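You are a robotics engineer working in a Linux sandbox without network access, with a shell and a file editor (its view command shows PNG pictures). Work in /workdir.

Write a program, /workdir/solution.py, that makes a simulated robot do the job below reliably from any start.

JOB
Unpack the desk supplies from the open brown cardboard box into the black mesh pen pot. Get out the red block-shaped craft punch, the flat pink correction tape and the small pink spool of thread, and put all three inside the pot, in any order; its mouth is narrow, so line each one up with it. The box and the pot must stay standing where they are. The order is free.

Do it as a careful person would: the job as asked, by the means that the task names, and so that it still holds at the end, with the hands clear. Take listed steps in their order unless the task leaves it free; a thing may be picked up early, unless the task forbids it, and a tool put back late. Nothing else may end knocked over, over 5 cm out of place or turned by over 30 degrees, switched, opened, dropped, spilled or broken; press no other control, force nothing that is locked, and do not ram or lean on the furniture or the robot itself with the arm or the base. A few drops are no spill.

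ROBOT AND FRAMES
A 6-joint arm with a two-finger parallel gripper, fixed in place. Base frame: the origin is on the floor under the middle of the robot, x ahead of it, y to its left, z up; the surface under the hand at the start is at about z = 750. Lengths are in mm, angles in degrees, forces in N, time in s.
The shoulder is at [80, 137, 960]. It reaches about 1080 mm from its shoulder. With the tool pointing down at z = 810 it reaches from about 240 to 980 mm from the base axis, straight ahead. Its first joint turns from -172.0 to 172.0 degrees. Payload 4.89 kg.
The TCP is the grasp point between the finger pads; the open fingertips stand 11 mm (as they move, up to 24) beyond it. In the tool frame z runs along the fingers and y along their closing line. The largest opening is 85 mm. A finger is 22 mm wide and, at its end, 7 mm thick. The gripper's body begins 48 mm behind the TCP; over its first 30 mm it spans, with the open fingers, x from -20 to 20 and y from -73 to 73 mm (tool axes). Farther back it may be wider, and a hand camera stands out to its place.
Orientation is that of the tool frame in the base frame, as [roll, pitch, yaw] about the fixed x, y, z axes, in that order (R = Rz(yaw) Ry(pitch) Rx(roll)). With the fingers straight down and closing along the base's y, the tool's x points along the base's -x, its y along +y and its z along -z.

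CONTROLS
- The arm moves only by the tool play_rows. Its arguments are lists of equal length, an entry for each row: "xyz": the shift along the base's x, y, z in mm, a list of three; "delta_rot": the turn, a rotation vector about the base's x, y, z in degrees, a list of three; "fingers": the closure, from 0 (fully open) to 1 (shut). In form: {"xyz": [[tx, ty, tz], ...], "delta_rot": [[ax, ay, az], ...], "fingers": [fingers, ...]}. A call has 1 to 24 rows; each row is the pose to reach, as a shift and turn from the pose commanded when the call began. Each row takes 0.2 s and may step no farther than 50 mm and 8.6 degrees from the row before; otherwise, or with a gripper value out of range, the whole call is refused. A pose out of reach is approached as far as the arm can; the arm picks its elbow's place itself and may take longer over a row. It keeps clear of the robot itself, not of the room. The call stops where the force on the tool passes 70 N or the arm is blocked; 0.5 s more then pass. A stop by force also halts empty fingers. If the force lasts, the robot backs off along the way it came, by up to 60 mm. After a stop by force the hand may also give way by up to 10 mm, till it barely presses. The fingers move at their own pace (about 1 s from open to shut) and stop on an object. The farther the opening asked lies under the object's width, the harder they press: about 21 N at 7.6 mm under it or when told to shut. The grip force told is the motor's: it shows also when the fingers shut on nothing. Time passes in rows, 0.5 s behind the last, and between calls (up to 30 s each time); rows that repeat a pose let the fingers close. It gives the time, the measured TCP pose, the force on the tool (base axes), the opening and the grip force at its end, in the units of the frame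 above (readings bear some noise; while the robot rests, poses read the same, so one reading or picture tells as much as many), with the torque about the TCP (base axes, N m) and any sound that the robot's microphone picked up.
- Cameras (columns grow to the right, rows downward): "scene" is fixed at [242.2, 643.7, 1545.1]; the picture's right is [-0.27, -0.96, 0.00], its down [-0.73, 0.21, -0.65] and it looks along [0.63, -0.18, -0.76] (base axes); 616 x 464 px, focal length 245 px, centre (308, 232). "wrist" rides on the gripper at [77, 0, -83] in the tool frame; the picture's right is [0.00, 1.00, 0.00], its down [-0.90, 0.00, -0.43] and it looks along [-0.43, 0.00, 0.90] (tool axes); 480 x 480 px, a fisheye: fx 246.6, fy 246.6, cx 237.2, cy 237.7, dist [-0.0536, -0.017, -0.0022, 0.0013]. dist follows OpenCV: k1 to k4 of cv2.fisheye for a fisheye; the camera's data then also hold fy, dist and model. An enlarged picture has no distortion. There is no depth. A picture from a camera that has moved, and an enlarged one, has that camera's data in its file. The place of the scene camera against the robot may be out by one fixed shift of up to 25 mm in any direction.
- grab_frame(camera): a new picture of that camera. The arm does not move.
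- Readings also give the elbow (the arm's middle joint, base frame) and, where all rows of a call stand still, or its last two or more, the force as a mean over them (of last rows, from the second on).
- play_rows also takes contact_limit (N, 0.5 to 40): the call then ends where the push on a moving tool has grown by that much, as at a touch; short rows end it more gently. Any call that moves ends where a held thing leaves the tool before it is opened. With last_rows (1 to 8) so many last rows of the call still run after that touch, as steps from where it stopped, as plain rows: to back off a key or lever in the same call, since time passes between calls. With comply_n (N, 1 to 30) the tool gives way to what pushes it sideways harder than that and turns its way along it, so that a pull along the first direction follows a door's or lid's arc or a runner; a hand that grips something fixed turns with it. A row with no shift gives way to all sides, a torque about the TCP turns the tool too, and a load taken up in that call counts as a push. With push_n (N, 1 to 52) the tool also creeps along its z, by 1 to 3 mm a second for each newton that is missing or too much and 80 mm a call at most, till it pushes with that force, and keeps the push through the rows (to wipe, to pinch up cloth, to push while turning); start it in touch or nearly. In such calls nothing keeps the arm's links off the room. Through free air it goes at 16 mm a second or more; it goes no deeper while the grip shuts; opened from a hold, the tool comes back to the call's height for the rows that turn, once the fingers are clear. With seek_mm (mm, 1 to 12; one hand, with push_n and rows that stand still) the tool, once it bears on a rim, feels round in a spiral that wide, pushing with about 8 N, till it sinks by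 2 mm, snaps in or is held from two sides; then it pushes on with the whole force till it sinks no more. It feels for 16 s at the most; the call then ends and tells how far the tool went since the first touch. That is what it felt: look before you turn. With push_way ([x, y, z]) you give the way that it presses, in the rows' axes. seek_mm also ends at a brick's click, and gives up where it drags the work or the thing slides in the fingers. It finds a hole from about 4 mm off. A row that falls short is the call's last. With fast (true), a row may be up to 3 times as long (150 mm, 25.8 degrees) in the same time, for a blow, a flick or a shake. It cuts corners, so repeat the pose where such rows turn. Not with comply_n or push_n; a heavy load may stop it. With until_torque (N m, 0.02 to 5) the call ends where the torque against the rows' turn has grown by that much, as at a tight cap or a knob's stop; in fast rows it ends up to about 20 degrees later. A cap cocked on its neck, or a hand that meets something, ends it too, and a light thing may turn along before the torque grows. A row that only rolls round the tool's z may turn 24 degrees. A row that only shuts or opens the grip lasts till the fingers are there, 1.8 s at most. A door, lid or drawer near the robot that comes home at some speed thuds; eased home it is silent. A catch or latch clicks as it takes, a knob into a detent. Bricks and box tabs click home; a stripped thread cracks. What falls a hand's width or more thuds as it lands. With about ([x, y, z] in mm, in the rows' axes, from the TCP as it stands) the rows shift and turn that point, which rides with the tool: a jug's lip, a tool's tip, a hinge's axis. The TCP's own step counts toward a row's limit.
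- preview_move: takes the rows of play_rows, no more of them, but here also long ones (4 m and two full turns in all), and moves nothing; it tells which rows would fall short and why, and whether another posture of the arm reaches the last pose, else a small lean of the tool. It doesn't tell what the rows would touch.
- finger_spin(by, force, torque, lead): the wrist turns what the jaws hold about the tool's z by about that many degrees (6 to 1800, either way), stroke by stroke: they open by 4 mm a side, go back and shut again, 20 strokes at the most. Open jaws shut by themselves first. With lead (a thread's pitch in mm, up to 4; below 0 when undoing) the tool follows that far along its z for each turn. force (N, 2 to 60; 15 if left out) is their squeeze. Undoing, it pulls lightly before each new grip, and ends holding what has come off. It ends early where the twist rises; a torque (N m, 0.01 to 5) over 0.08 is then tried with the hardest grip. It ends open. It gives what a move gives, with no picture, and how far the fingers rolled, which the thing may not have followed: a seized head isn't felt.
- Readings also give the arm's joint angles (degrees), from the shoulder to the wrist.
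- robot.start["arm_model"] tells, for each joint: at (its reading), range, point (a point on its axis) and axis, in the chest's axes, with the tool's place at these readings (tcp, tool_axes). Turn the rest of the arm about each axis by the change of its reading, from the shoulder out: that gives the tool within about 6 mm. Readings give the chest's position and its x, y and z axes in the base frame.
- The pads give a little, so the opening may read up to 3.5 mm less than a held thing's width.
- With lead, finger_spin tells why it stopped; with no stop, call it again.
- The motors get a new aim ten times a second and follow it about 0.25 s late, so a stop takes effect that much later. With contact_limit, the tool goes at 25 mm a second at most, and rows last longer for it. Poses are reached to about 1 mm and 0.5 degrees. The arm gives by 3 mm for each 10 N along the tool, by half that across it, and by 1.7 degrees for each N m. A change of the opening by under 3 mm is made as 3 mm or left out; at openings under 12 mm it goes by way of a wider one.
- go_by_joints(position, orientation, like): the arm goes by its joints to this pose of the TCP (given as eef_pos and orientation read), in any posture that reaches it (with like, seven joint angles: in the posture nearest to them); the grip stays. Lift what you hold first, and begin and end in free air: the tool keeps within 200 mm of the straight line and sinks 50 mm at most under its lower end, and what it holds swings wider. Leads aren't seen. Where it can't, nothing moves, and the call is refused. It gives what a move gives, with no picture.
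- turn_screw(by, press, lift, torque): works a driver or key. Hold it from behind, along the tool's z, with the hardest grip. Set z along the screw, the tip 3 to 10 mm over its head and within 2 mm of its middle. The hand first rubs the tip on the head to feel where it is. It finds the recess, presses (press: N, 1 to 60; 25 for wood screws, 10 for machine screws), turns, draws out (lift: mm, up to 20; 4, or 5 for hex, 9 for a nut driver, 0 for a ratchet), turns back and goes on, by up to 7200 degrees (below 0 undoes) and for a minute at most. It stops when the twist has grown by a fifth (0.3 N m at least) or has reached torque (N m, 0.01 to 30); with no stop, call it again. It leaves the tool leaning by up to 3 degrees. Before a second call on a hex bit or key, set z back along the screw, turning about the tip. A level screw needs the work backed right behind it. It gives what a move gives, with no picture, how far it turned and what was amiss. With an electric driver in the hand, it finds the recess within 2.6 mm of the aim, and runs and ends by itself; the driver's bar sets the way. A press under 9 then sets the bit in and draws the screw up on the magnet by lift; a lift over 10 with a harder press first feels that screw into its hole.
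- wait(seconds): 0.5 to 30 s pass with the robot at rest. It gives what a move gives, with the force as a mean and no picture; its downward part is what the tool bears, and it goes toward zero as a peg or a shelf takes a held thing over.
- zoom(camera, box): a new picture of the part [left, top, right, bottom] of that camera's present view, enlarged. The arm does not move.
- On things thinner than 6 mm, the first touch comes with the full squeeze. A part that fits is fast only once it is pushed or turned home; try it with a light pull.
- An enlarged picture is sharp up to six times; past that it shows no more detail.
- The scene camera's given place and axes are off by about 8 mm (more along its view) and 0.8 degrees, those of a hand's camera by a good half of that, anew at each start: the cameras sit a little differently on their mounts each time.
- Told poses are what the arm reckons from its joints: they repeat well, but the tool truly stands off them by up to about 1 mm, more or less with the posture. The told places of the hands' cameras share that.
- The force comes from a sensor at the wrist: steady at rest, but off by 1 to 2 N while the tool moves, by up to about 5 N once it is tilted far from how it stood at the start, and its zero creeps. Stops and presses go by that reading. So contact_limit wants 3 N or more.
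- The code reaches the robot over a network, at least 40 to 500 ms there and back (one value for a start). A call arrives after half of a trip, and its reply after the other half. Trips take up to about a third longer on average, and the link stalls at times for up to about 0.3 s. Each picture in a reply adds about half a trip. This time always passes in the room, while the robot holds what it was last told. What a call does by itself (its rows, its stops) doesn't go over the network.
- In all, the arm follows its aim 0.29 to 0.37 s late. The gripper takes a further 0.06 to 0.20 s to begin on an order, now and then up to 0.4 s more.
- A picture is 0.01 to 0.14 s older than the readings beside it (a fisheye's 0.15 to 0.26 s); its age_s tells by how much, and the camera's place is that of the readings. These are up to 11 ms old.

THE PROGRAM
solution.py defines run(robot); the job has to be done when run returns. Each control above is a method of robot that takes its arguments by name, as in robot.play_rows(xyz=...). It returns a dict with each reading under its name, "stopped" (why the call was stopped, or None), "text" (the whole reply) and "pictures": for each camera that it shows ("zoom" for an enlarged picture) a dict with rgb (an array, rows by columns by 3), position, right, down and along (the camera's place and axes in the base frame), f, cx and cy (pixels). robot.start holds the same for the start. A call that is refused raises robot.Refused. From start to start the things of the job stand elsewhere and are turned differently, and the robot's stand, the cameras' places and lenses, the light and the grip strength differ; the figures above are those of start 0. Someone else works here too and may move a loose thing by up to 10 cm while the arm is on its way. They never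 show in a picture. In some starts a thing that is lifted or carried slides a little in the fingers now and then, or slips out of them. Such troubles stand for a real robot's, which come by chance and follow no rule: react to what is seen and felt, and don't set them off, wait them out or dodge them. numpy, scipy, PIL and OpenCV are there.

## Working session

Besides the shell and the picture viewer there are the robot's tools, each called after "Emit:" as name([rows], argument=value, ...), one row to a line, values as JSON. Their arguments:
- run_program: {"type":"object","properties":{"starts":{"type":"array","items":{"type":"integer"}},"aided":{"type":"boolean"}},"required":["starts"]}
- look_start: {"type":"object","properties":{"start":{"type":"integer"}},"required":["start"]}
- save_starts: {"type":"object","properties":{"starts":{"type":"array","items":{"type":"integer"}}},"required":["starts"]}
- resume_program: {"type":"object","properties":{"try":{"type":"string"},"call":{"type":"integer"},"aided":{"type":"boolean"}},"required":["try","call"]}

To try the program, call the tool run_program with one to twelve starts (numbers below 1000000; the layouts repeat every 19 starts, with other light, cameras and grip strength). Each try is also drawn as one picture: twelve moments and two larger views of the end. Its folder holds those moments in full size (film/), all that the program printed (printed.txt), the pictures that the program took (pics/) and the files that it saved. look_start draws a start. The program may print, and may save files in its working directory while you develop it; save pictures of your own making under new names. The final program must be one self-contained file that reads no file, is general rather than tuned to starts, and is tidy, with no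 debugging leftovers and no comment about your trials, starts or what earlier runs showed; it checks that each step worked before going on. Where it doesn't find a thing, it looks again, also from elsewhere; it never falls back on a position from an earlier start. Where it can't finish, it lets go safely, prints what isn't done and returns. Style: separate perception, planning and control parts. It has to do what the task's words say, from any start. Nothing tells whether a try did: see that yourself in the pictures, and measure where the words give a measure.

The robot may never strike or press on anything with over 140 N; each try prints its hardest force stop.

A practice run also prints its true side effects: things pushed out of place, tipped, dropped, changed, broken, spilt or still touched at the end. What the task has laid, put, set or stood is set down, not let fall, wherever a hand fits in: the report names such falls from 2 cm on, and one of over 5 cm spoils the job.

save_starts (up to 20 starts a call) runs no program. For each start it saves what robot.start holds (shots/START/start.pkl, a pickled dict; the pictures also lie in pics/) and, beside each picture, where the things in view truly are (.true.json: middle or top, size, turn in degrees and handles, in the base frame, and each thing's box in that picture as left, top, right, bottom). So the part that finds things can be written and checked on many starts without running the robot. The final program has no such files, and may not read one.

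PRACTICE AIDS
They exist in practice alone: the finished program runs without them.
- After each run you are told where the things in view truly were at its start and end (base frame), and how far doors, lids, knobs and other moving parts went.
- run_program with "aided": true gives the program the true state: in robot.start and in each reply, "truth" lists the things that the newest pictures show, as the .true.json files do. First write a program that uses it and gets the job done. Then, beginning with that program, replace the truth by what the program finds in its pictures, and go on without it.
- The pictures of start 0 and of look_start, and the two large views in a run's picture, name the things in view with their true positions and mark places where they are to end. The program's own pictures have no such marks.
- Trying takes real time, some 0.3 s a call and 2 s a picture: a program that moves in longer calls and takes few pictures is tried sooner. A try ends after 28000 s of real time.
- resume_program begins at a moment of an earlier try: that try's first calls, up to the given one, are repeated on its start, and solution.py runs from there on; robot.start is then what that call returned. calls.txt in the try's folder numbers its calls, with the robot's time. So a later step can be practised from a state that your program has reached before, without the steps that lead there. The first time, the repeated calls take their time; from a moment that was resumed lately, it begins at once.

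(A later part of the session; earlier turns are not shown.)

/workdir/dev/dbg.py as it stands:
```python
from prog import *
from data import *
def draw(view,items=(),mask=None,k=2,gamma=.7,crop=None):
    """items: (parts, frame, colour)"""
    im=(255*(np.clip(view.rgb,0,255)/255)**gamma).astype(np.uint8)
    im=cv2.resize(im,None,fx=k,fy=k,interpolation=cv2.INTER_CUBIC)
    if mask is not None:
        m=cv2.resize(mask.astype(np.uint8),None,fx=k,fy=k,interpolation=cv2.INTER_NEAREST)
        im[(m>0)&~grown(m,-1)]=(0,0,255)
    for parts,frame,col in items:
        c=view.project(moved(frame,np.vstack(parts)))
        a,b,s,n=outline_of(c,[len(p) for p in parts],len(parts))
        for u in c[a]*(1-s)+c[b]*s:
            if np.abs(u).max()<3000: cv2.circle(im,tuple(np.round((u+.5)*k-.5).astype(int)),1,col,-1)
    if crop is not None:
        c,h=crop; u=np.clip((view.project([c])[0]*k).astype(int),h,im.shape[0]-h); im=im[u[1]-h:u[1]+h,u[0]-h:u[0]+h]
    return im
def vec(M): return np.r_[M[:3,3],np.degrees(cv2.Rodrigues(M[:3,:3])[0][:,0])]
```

```bash
cd /workdir/dev && cat src/b_perception.py
```

```text
# ======================================================================================
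# Perception
# ======================================================================================

CARDBOARD_HUE = np.array([1.0, 0.755, 0.49])
GOOD_FIT, POOR_FIT = 0.55, 0.25         # the share of an outline that lies on edges in the picture
GOOD_RING, FAINT_RING = 0.42, 0.2       # likewise for the pot's rim


def undistorted(picture, size=800):
    """A fisheye picture as a pinhole picture with the same axes, and the pixels that it fills."""
    x, y = (np.indices((size, size))[::-1] - (size - 1) / 2) / picture["f"]
    radius = np.hypot(x, y)
    angle = np.arctan(radius)
    bent = angle * np.polyval([*picture["dist"][::-1], 1.0], angle ** 2)
    u = picture["cx"] + picture["f"] * x * bent / radius
    v = picture["cy"] + picture["fy"] * y * bent / radius
    rgb = cv2.remap(picture["rgb"], u.astype(np.float32), v.astype(np.float32), cv2.INTER_CUBIC)
    rows, columns = picture["rgb"].shape[:2]
    return rgb, (angle < 1.08) & (u > 1) & (v > 1) & (u < columns - 2) & (v < rows - 2)


def zoom_box(lens, in_camera, radius):
    """The part of the fisheye picture that shows a ball round a point of the camera frame."""
    distance, off_axis = np.linalg.norm(in_camera), max(np.hypot(*in_camera[:2]), 1e-6)
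    angle = min(np.arctan2(off_axis, in_camera[2]), 0.75)
    bent = angle * np.polyval([*lens["dist"][::-1], 1.0], angle ** 2)
    centre = np.array([lens["cx"], lens["cy"]]) + lens["f"] * bent * in_camera[:2] / off_axis
    half = lens["f"] * np.clip(np.arctan(radius / distance), 0.17, max(0.3, 0.56 - 0.4 * angle))
    centre = np.clip(centre, half, np.array(lens["rgb"].shape[1::-1]) - half)
    return [int(value) for value in (*(centre - half), *(centre + half))]


def grown(mask, pixels):
    """The mask dilated by so many pixels, or eroded if they are negative."""
    disc = cv2.getStructuringElement(cv2.MORPH_ELLIPSE, (2 * abs(pixels) + 1,) * 2)
    return (cv2.dilate if pixels > 0 else cv2.erode)(mask.astype(np.uint8), disc) > 0


def trimmed(mask, strength):
    """The mask cut back to where its strength has half faded, which is the true place of a blurred edge."""
    strength = np.where(mask, strength, 0)
    return strength > 0.5 * cv2.dilate(strength, np.ones((7, 7)))


def filled(mask):
    contours, _ = cv2.findContours(mask.astype(np.uint8), cv2.RETR_EXTERNAL, cv2.CHAIN_APPROX_SIMPLE)
    return cv2.drawContours(np.zeros(mask.shape, np.uint8), contours, -1, 1, cv2.FILLED) > 0


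def blobs(mask):
    """The connected parts of a mask as (area, centroid, mask), the largest first."""
    count, labels, stats, centroids = cv2.connectedComponentsWithStats(mask.astype(np.uint8))
    for k in sorted(range(1, count), key=lambda k: -stats[k, cv2.CC_STAT_AREA]):
        yield stats[k, cv2.CC_STAT_AREA], centroids[k], labels == k


@dataclass
class Calibration:
    """How the wrist camera truly sits on its mount, and the gains that undo its colour cast."""
    mount: np.ndarray = field(default_factory=pose)
    gains: np.ndarray = field(default_factory=lambda: np.ones(3))


class View:
    """A picture of the wrist camera with its geometry and its colour classes."""

    def __init__(self, picture, opening, calibration):
        self.picture, self.opening, self.focal = picture, opening, picture["f"]
        if picture.get("model") == "fisheye":
            rgb, self.valid = undistorted(picture)
            self.centre = (np.array(self.valid.shape) - 1) / 2
        else:
            rgb, self.valid = picture["rgb"], np.ones(picture["rgb"].shape[:2], bool)
            self.centre = np.array([picture["cx"], picture["cy"]])
        left, _, right = np.linalg.svd(np.column_stack([picture[k] for k in ("right", "down", "along")]))
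        self.told = pose(picture["position"], left @ right)
        self.tool = self.told @ np.linalg.inv(CAMERA_IN_TOOL)
        self.pose = self.told @ calibration.mount
        self.inverse = np.linalg.inv(self.pose)
        self.rgb = cv2.GaussianBlur(rgb.astype(np.float32), (0, 0), 0.8) * calibration.gains.astype(np.float32)

        r, g, b = self.rgb.transpose(2, 0, 1)
        red, yellow = (r - g) / (r + 8), (g - b) / (r + 8)
        self.cardboard = (yellow > 0.16) & (red > 0.14) & (red < 0.5) & (r > 30)
        self.reddish = (red > 0.14) & (yellow < 0.16 + 0.1 * red) & (r > 35) & ~self.cardboard
        self.white = (np.abs(red) <= 0.14) & (np.abs(yellow) < 0.14) & (g > 115)
        self.colours = {"red": self.reddish & (red > 0.6),
                        "pink": self.reddish & (yellow < -0.02) & (red < 0.48),
                        "thread": self.white | (self.reddish & (red > 0.3) & (red < 0.6))}

    def pixels(self, in_camera):
        return self.centre + self.focal * in_camera[:, :2] / np.maximum(in_camera[:, 2:], 5.0)

    def project(self, points):
        return self.pixels(moved(self.inverse, points))

    def on_level(self, pixels, z):
        """Where the rays of some pixels meet the level z."""
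        flat = (np.asarray(pixels) - self.centre) / self.focal
        rays = flat @ self.pose[:3, :2].T + self.pose[:3, 2]
        return self.pose[:3, 3] + rays * (z - self.pose[2, 3]) / np.minimum(rays[..., 2:], -1e-3)

    def scale_at(self, point):
        """Pixels to the millimetre."""
        return self.focal / max(moved(self.inverse, point)[2], 20.0)

    def mask_of(self, parts, frame):
        mask = np.zeros(self.valid.shape, np.uint8)
        for part in parts:
            corners = np.clip(self.project(moved(frame, part)), -2e4, 2e4)
            cv2.fillConvexPoly(mask, cv2.convexHull(np.round(corners).astype(np.int32)), 1)
        return mask > 0

    def clear_of_hand(self):
        hand = self.mask_of(pad_parts(self.opening) + finger_parts(self.opening), self.tool)
        return self.valid & ~grown(hand, int(self.focal / 70))

    def crisp_cardboard(self):
        return trimmed(self.cardboard, self.rgb[..., 0] - self.rgb[..., 2])

    def through_opening(self, box):
        """The pixels that look into the box."""
        if self.pose[2, 3] < BOX_RIM_Z:
            return np.ones_like(self.valid)
        at_rim = self.on_level(np.indices(self.valid.shape)[::-1].transpose(1, 2, 0), BOX_RIM_Z)
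        return np.all(np.abs(moved(np.linalg.inv(box), at_rim)[..., :2]) < BOX_HALF - BOX_WALL, axis=-1)


class Silhouette:
    """A mask of things in a view, as the signed distance to its edge, and where it can be trusted."""

    def __init__(self, view, mask, known):
        self.view, self.mask, self.known = view, mask & known, known
        outside, inside = (cv2.distanceTransform((~m).astype(np.uint8), cv2.DIST_L2, 5)
                           for m in (self.mask, ~mask & known))
        distance = np.clip(np.where(mask, 0.5 - inside, outside - 0.5), -200, 200)
        self.distance = cv2.GaussianBlur(distance, (0, 0), 0.8)
        self.trust = grown(known, -2).astype(np.float32)

    def read(self, pixels):
        """The distance to the edge and the trust in it at some pixels."""
        return (map_coordinates(layer, pixels.T[::-1], order=1) for layer in (self.distance, self.trust))


@dataclass
class Shape:
    """Convex parts whose joint outline should lie on the edge of a silhouette."""
    silhouette: Silhouette
    parts: list
    to_camera: object       # gives the parts' pose in the camera frame from the unknowns
    covers: list = ()       # further parts that only hide some of the outline

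    def compare(self, unknowns):
        """For points along the outline: their misfit in mm, its trust and its slopes in the unknowns."""
        view, parts = self.silhouette.view, [*self.parts, *self.covers]
        points = np.vstack(parts)
        in_camera = moved(self.to_camera(unknowns), points)
        corners = view.pixels(in_camera)
        first, second, share, normals = outline_of(corners, [len(part) for part in parts], len(self.parts))

        def along_outline(values):
            return values[first] * (1 - share) + values[second] * share

        pixels = along_outline(corners)
        misfit, trust = self.silhouette.read(pixels)
        nudged = (along_outline(view.pixels(moved(self.to_camera(unknowns + step), points)))
                  for step in 0.1 * np.eye(len(unknowns)))
        slopes = np.column_stack([np.sum((p - pixels) * normals, axis=1) / 0.1 for p in nudged])
        size = along_outline(np.maximum(in_camera[:, 2:], 5.0)) / view.focal
        return misfit * size[:, 0], trust, slopes * size


def outline_of(corners, counts, shown):
    """Samples the outline of overlapping convex parts: two corners, the share between them, the normal."""
    hulls = []
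    for start, count in zip(np.cumsum([0, *counts]), counts):
        ring = start + cv2.convexHull(corners[start:start + count].astype(np.float32), returnPoints=False)[:, 0]
        edges = corners[np.roll(ring, -1)] - corners[ring]
        lengths = np.linalg.norm(edges, axis=1) + 1e-9
        hulls.append((ring, lengths, edges[:, ::-1] * (1, -1) / lengths[:, None]))
    spacing = max(2.0, sum(lengths.sum() for _, lengths, _ in hulls[:shown]) / 300)
    samples = []
    for k, (ring, lengths, normals) in enumerate(hulls[:shown]):
        ends = np.cumsum(lengths)
        run = np.arange(0, ends[-1], spacing)
        edge = np.searchsorted(ends, run)
        share = (1 - (ends[edge] - run) / lengths[edge])[:, None]
        first, second = ring[edge], np.roll(ring, -1)[edge]
        pixels = corners[first] * (1 - share) + corners[second] * share
        free = np.ones(len(run), bool)
        for j, (other, _, sides) in enumerate(hulls):
            if j != k:
                beyond = np.max(pixels @ sides.T - np.sum(corners[other] * sides, axis=1), axis=1)
                free &= beyond > (0.0 if j < shown else 5.0)
        samples.append((first[free], second[free], share[free], normals[edge][free]))
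    return (np.concatenate(column) for column in zip(*samples))


def fit_shapes(shapes, start, spread, reach=8.0, tolerance=1.0):
    """Moves shapes onto their silhouettes; gives the unknowns and the share of the outline that fits.

    spread is how far each unknown is expected to lie from its start, reach the first misfit that counts.
    """
    unknowns, stiffness = np.array(start, float), 1 / np.square(np.asarray(spread, float))
    for scale in [*np.geomspace(reach, tolerance / 2, 9), *[tolerance / 2] * 4]:
        misfit, trust, slopes = (np.concatenate(c) for c in zip(*(s.compare(unknowns) for s in shapes)))
        weights = trust / (1 + (misfit / scale) ** 2) ** 2
        normal = slopes.T @ (slopes * weights[:, None]) + np.diag(stiffness)
        unknowns -= np.linalg.solve(normal, slopes.T @ (weights * misfit) + stiffness * (unknowns - start))
    fitting = np.sum(trust / (1 + (misfit / tolerance) ** 2))
    return unknowns, float(fitting / max(trust.sum(), 0.3 * len(trust), 1.0))


def cardboard_patches(view):
    """The large patches of cardboard in a view as (where they seem to be, mask), the largest first."""
    patches = blobs(grown(grown(view.cardboard & view.clear_of_hand(), -1), 1))
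    return [(np.median(view.on_level(np.argwhere(patch)[::20, ::-1], BOX_RIM_Z - 20), axis=0), patch)
            for area, _, patch in islice(patches, 3) if area > 2000]


def box_shape(view, patch, to_camera):
    mask = filled(grown(grown(patch & view.crisp_cardboard(), 3), -3))
    return Shape(Silhouette(view, mask, view.clear_of_hand()), [BOX_SHAPE], to_camera)


def find_box(view):
    """The box's pose, or None."""
    for middle, patch in cardboard_patches(view):
        shape = box_shape(view, patch, lambda x: view.inverse @ box_pose(*x))
        fits = [fit_shapes([shape], (*middle[:2], heading), (100, 100, 40), reach=60, tolerance=3.0)
                for heading in (0, 45, 90, -45)]
        place, quality = max(fits, key=lambda fit: fit[1])
        if quality > GOOD_FIT:
            return box_pose(*place[:2], (place[2] + 90) % 180 - 90)
    return None


def colour_gains(view):
    """The gains that give the cardboard its usual hue."""
    brown = view.cardboard & view.valid & (view.rgb[..., 2] < 0.6 * view.rgb[..., 0])
    if np.count_nonzero(brown) < 2000:
        return np.ones(3)
    gains = CARDBOARD_HUE / np.median(view.rgb[brown], axis=0)
    return gains / gains.mean()


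def find_mount(finger_views, box_views, box):
    """The camera's true place on its mount, from the pads against cardboard and the box's outline."""
    def in_camera(view, x, frame):
        return np.linalg.inv(view.told @ small_motion(x)) @ frame

    pads = [Shape(Silhouette(v, ~v.crisp_cardboard(), v.valid), pad_parts(v.opening),
                  lambda x, v=v: in_camera(v, x, v.tool), finger_parts(v.opening)[:6]) for v in finger_views]
    rims = [box_shape(v, patch, lambda x, v=v: in_camera(v, x, box @ box_pose(*x[6:])))
            for v in box_views for middle, patch in cardboard_patches(v)[:1] if in_box(box, middle)]
    spread = (10, 10, 10, 0.7, 0.7, 0.7, 30, 30, 5)
    starts = [np.r_[x, y, np.zeros(7)] for x, y in ((0, 0), (5, 5), (-5, 5), (5, -5), (-5, -5))]
    rough, _ = max((fit_shapes(pads, s, spread, tolerance=0.6) for s in starts), key=lambda fit: fit[1])
    fine, quality = fit_shapes(pads + rims, rough, spread, reach=6.0)
    return small_motion(fine) if quality > GOOD_FIT else None


def things_in(view, box=None):
    """The silhouette of the loose things in the box, or else of those against the dark table."""
    known = view.clear_of_hand()
    if box is None:
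        mask = trimmed(view.reddish | view.white, view.rgb[..., 0])
    else:
        fringe = trimmed(grown(view.cardboard, 2), view.rgb[..., 1] - view.rgb[..., 2])
        mask, known = ~view.cardboard & ~fringe, known & view.through_opening(box)
    return Silhouette(view, filled(grown(grown(mask & known, 1), -1)), known)


def colour_share(silhouette, item, place):
    """How much of what is seen of the item at this place has the item's colour."""
    seen = silhouette.view.mask_of(item.parts, place) & silhouette.known
    return np.count_nonzero(seen & silhouette.view.colours[item.colour]) / max(np.count_nonzero(seen), 1)


def track_item(silhouette, item, place, reach=8.0):
    """Fits a resting item from a guess of its pose; gives the pose and the quality of the fit."""
    def shifted(x):
        return pose(place[:3, 3] + (x[0], x[1], 0), turn("z", x[2]) @ place[:3, :3])

    shape = Shape(silhouette, item.parts, lambda x: silhouette.view.inverse @ shifted(x))
    shift, quality = fit_shapes([shape], np.zeros(3), (20, 20, 30), reach)
    found = shifted(shift)
    return found, quality * min(1.0, colour_share(silhouette, item, found) / 0.3)


def find_item(silhouette, item, floor, allowed):
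    """The pose of an item that rests at the level floor where allowed(point), and the fit's quality."""
    view, best = silhouette.view, (None, 0.0)
    patches = grown(grown(view.colours[item.colour] & silhouette.mask, 2), -3)
    tried = 0
    for area, centroid, patch in islice(blobs(patches), 40):
        middle = view.on_level(centroid, floor + 12)
        if not (allowed(middle) and 40 < area / view.scale_at(middle) ** 2 < 6000):
            continue
        spread = np.cov(view.on_level(np.argwhere(patch)[:, ::-1], floor + 12)[:, :2].T)
        heading = heading_of(np.linalg.eigh(spread)[1][:, 1])
        for rotation, turns, rarity in item.rests:
            height = floor - np.min(item.points @ rotation[2])
            for angle in turns:
                guess = pose(view.on_level(centroid, height), turn("z", heading + angle) @ rotation)
                place, quality = track_item(silhouette, item, guess)
                if quality - rarity > best[1] and allowed(place[:3, 3]):
                    best = place, quality - rarity
        tried += 1
        if best[1] > 0.75 or tried == 6:
            break
    return best


def find_held(view, item, in_tool):
    """The pose in the tool frame of a held item that may have slid between the pads, and the quality."""
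    def slid(x):
        return pose(in_tool[:3, 3] + x[:3], small_motion([0, 0, 0, *x[3:]])[:3, :3] @ in_tool[:3, :3])

    silhouette = things_in(view)
    shape = Shape(silhouette, item.parts, lambda x: view.inverse @ view.tool @ slid(x))
    starts = [np.array([x, 0, z, 0, 0, 0], float) for x, z in ((0, 0), (0, 7), (7, 0), (-7, 0))]
    fits = [fit_shapes([shape], s, (3, 0.3, 2, 0.7, 3, 2), reach=5.0) for s in starts]
    slide, quality = max(fits, key=lambda fit: fit[1] - 0.005 * np.linalg.norm(fit[0][:3]))
    return slid(slide), quality


def ring_response(view, known, middle, half, step, z, radii):
    """For each centre on a grid round middle, how well edges in the picture follow rings at the level z."""
    margin = int(np.ceil((max(radii) + 3) / step))
    offsets = np.arange(-int(half / step) - margin, int(half / step) + margin + 1) * step
    x, y = np.meshgrid(middle[0] + offsets, middle[1] + offsets, indexing="ij")
    in_camera = moved(view.inverse, np.stack([x.ravel(), y.ravel(), np.full(x.size, z)], axis=1))
    pixels = view.pixels(in_camera).reshape(*x.shape, 2).astype(np.float32)
    shade = cv2.remap(np.log(view.rgb.mean(axis=2) + 15), pixels, None, cv2.INTER_LINEAR, borderMode=cv2.BORDER_REPLICATE)
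    seen = cv2.remap(grown(known, -2).astype(np.float32), pixels, None, cv2.INTER_NEAREST)
    slope_x, slope_y = np.gradient(cv2.GaussianBlur(shade, (0, 0), 0.7), step)
    slope = slope_x + 1j * slope_y
    edges = seen * slope ** 2 / (np.abs(slope) ** 2 + 0.03 ** 2)
    span = np.arange(-margin, margin + 1) * step
    spoke = span[:, None] + 1j * span[None, :]
    ring = sum(np.exp(-0.5 * ((np.abs(spoke) - radius) / (0.8 * step)) ** 2) for radius in radii)
    ring /= ring.sum()
    agreement = fftconvolve(edges, ring * np.exp(-2j * np.angle(spoke)), mode="valid").real
    return agreement / np.maximum(fftconvolve(seen, ring, mode="valid"), 0.45), offsets[margin:-margin]


def find_pot(view, middle, half, hidden=None):
    """The pot's centre within half of middle, from its rim and its base ring, and how clearly it shows."""
    known = view.clear_of_hand() if hidden is None else view.clear_of_hand() & ~hidden
    for half, step, base_weight in ((half, 1.0, 0.4), (3.0, 0.5, 0.0)):
        rim, offsets = ring_response(view, known, middle, half, step, POT_RIM_Z - 1.5, (37.5, 40.7))
        base, _ = ring_response(view, known, middle, half, step, POT_FLOOR_Z + 2, (38.0, 41.0))
        score = rim + base_weight * base
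        i, j = np.unravel_index(np.argmax(score), score.shape)
        peak = np.maximum(score - 0.8 * score[i, j], 0) + 1e-9
        peak *= np.hypot(offsets[:, None] - offsets[i], offsets[None, :] - offsets[j]) < 2.1
        middle = middle[:2] + np.array([peak.sum(axis=1) @ offsets, peak.sum(axis=0) @ offsets]) / peak.sum()
    return middle, float(rim[i, j])


def plan_view(view, layer, middle, z, half):
    """A layer of a view redrawn from straight above at the level z, a pixel to the millimetre."""
    x, y = np.mgrid[-half:half + 1, -half:half + 1]
    points = np.stack([middle[0] + x.ravel(), middle[1] + y.ravel(), np.full(x.size, z)], axis=1)
    pixels = view.project(points).reshape(*x.shape, 2).astype(np.float32)
    return cv2.remap(layer.astype(np.float32), pixels, None, cv2.INTER_LINEAR), np.hypot(x, y)


def newly_in_pot(item, before, after):
    """Compares two (view, centre) of the pot from above: the area in mm2 that has taken on the item's
    colour within the mouth, and on or beyond the rim."""
    shades = []
    for view, pot in (before, after):
        shade, radius = plan_view(view, np.log(view.rgb + 15), pot, POT_RIM_Z, 60)
        shades.append(shade - np.median(shade[radius > POT_OUTER + 4]))
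    window = np.ones((5, 5))
    change = np.maximum(shades[1] - cv2.dilate(shades[0], window), cv2.erode(shades[0], window) - shades[1])
    coloured, _ = plan_view(after[0], after[0].colours[item.colour], after[1], POT_RIM_Z, 60)
    new = (change.max(axis=2) > 0.12) & (coloured > 0.5)
    on_rim = grown(new, -1) & (np.abs(radius - POT_OUTER) < 3)
    return np.count_nonzero(new & (radius < POT_INNER)), np.count_nonzero(on_rim)
```

```bash
cd /workdir/dev && cat sc_roll.py sc_drag.py det.sh pics.py ed.py; ls /workdir /workdir/runs 2>/dev/null | head -80
```

```text
def scenario(job):
    arm, scene = job.arm, job.scene
    arm.set_opening(85); job.calibrate(job.locate_box()); scene.pot = np.array([613., -186]); scene.packed = [PUNCH, TAPE]
    for k in range(2):
        place = job.locate_in_box(SPOOL)
        start, way = plan_drag(scene, SPOOL, place)
        print("plan", _short(start), way.round(), _short(place))
        arm.set_opening(0); job.approach(start, 30.0)
        arm.feel(start.shifted((0, 0, 7)), step=2.6); print(arm.bear_down(3.0, 14.0), arm.reading["eef_pos"], arm.reading["contact_force"])
        n = int(np.linalg.norm(way) / 4)
        for i in range(n):
            arm.play([arm.stance.shifted(way / n).frame] * 3)
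            r = arm.reading
            o = arm.robot.zoom(camera="wrist", box=[140, 200, 340, 400]) if i % 2 == 0 else None
            T = {t["name"]: t for t in o["truth"]} if o else {}
            t = T.get("thread spool")
            print(i, r["eef_pos"], r["contact_force"], t and (t["centre"], t["yaw"], t["tilt"]))
            if np.linalg.norm(r["contact_force"]) > 22: break
        arm.rise()
    job.locate_in_box(SPOOL)
def push_to(job, item, goal):
    """test helper: drags an item toward a place in the box"""
    scene = job.scene
    for k in range(4):
        place = job.locate_in_box(item)
        way = moved(scene.box, (*goal, place[2, 3])) - place[:3, 3]
        if np.linalg.norm(way) < 8: return
        way *= min(1, 36 / np.linalg.norm(way))
        body = moved(place, item.points); best = None
        for heading, tilt in product(range(0, 360, 10), PICK_TILTS[2:]):
            top = (*place[:2, 3], body[:, 2].max() - item.waist / 2 * (item.round and not item.stands(place)))
            s = Stance.placing(np.array([-10.0 * np.sign(tilt), 0, fingertip_z(0)]), top, heading, tilt)
            g = min(scene.hand_gap(q, 0, item) for q in (s, s.shifted(way))) - tilt / 30
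            if best is None or g > best[0]: best = g, s
        print("push", item.name, way.round(), round(best[0], 1), best[1].heading, best[1].tilt)
        if best[0] < 2: return
        job.drag(best[1], way)
def scenario(job):
    arm, scene = job.arm, job.scene
    arm.set_opening(85); job.calibrate(job.locate_box()); job.pot_before = job.locate_pot(), scene.pot
    side = 1 if scene.pot[1] > -200 else -1
    for item, goal in ((PUNCH, (0, 0)), (TAPE, (62 * side, -108)), (SPOOL, (-70 * side, 130))):
        try:
            push_to(job, item, goal)
        except Setback as e:
            print("setback", e); job.get_clear()
        if job.pack(item): scene.packed.append(item)
    job.get_clear(); print([i.name for i in scene.packed])
#!/bin/bash
# det.sh run from to : detail lines, compact
awk -v a=$2 -v b=$3 '{ if ($1 ~ /^[0-9]+$/) n=$1; if (n>=a && n<=b) print }' /workdir/runs/$1/detail.txt | sed -E 's/ \| k box[^|]*//; s/stopped in row/row/; s/the force on the tool changed.*/TOUCH/; s/ zz-?[01]\.[0-9]+//' | grep -v "find_box" | cut -c1-${4:-200}
from dbg import *
import sys
def runlog(run): return pickle.load(open(f'/workdir/runs/{run}/log.pkl','rb'))
def view_of(e): return View(e['cam'],e['width'],Calibration(e['mount'],e['gains']))
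if __name__=='__main__':
    ims=[]
    for run in sys.argv[1].split(','):
      for e in runlog(run):
        if e['kind']=='pic' and (len(sys.argv)<3 or any(k==str(e['n']) or (not k.isdigit() and k in e['tag']) for k in sys.argv[2].split(','))):
            im=e['cam']['rgb'].copy(); cv2.putText(im,f"{run[9:]}:{e['n']} {e['tag']}",(4,20),0,.6,(0,255,255),2); ims.append(im)
    n=len(ims); cols=int(sys.argv[3]) if len(sys.argv)>3 else (3 if n<=9 else 4 if n<=16 else 6)
    sheet(ims,'/tmp/a.png',cols,min(480,1560//cols))
def edit(p,*pairs):
    s=open(p).read()
    for a,b in pairs:
        if isinstance(a,tuple):
            i=s.index(a[0]); j=s.index(a[1],i) if a[1] else len(s); s=s[:i]+b+s[j:]
        else:
            assert a in s,a; s=s.replace(a,b)
    open(p,'w').write(s)
A,B,C,D=[f'/workdir/dev/src/{n}.py' for n in ('a_models','b_perception','c_planning','d_control')]
/workdir:
dev
pics
runs
shots
solution.py
start0

/workdir/runs:
002_start2
003_start2
004_start2
005_start2
006_start0
006_start1
007_start0
007_start1
007_start3
008_start0
008_start1
008_start10
008_start12
008_start14
008_start15
008_start17
008_start4
008_start5
008_start6
008_start7
008_start9
009_start0
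009_start1
010_start0
010_start4
011_start11
011_start13
011_start16
011_start18
011_start2
011_start23
011_start3
011_start8
012_start0
012_start4
013_start0
013_start18
014_start16
```

```bash
cd /workdir/dev && cat ../runs/014_start16/printed.txt | head -60; ls ../runs/014_start16 ../runs/014_start16/film; python3 pics.py 014_start16
```

```text
plan S[633.9, 84.0, 799.7] h230 t45 [39. 52.  0.] <[624.2, 72.5, 767.0] h-167 xz0.00 zz1.00>
True [634.4, 84.5, 799.1] [-0.1, 0.1, 6.7]
0 [635.8, 87.9, 799.8] [-3.5, -0.2, 9.3] ([624.0, 75.0, 769.0], 96.0, 85)
1 [637.9, 92.2, 800.3] [-2.8, 1.8, 11.4] None
2 [640.7, 94.4, 799.1] [-0.9, 0.8, 8.0] ([626.0, 79.0, 770.0], 91.0, 82)
3 [643.7, 97.6, 797.0] [0.8, 0.2, 0.7] None
4 [646.1, 100.8, 797.3] [1.0, -0.1, 0.2] ([628.0, 83.0, 767.0], 85.0, 90)
5 [648.2, 104.2, 797.2] [1.5, -0.6, 0.5] None
6 [651.3, 107.1, 797.4] [1.5, -0.2, 0.4] ([628.0, 83.0, 767.0], 85.0, 90)
7 [653.1, 110.6, 797.4] [1.1, 0.1, 0.3] None
8 [656.0, 113.7, 797.8] [0.8, -0.4, 0.1] ([628.0, 83.0, 767.0], 85.0, 90)
9 [658.1, 117.2, 797.6] [0.8, 0.4, 0.3] None
10 [660.4, 120.5, 797.5] [0.7, -0.4, 0.9] ([628.0, 83.0, 767.0], 85.0, 90)
11 [663.2, 123.7, 797.7] [0.6, 0.0, 0.4] None
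12 [665.3, 127.1, 797.8] [1.2, -0.2, 1.5] ([628.0, 83.0, 767.0], 85.0, 90)
13 [667.4, 130.5, 797.7] [0.8, -0.3, 0.9] None
14 [670.3, 133.9, 797.4] [0.8, 0.3, 0.7] ([628.0, 83.0, 767.0], 85.0, 90)
15 [672.4, 136.9, 797.3] [1.1, -0.2, 1.0] None
plan S[635.3, 91.6, 799.7] h230 t45 [37. 53.  0.] <[628.8, 83.9, 767.0] h175 xz0.00 zz1.00>
True [635.7, 91.9, 799.0] [1.0, -0.3, 4.0]
0 [638.2, 94.9, 798.3] [1.7, -0.1, 0.8] ([628.0, 83.0, 767.0], 85.0, 90)
1 [639.9, 98.4, 798.4] [1.0, 0.0, 0.1] None
2 [642.8, 101.6, 798.5] [0.6, 0.0, 0.3] ([628.0, 83.0, 767.0], 85.0, 90)
3 [645.0, 104.9, 798.4] [1.0, 0.0, 0.5] None
4 [647.1, 108.4, 798.3] [1.4, 0.3, 0.4] ([628.0, 83.0, 767.0], 85.0, 90)
5 [649.3, 112.1, 798.6] [1.6, 0.1, 0.4] None
6 [651.9, 114.7, 798.7] [1.1, -0.1, 0.8] ([628.0, 83.0, 767.0], 85.0, 90)
7 [653.9, 118.1, 799.0] [1.6, 0.1, 0.6] None
8 [655.9, 121.7, 798.8] [0.9, -0.1, 0.8] ([628.0, 83.0, 767.0], 85.0, 90)
9 [658.7, 124.7, 798.6] [1.1, 0.0, 0.4] None
10 [660.9, 128.1, 798.8] [0.9, 0.1, 0.2] ([628.0, 83.0, 767.0], 85.0, 90)
11 [662.9, 131.5, 798.7] [1.3, -0.3, 0.4] None
12 [665.8, 134.3, 799.0] [1.3, 0.4, 0.0] ([628.0, 83.0, 767.0], 85.0, 90)
13 [668.0, 137.9, 798.6] [0.4, 0.2, 0.1] None
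14 [669.7, 141.7, 798.7] [1.1, 0.1, 0.3] ([628.0, 83.0, 767.0], 85.0, 90)
15 [672.9, 144.6, 798.8] [1.0, 0.2, 0.5] None
calls 110 t 364.1 real 159
../runs/014_start16:
calls.txt
detail.txt
film
film.png
log.pkl
pics
printed.txt
solution.py

../runs/014_start16/film:
00_0s.png
01_18s.png
02_45s.png
03_66s.png
04_92s.png
05_115s.png
06_145s.png
07_171s.png
08_214s.png
09_256s.png
10_317s.png
11_365s.png
```

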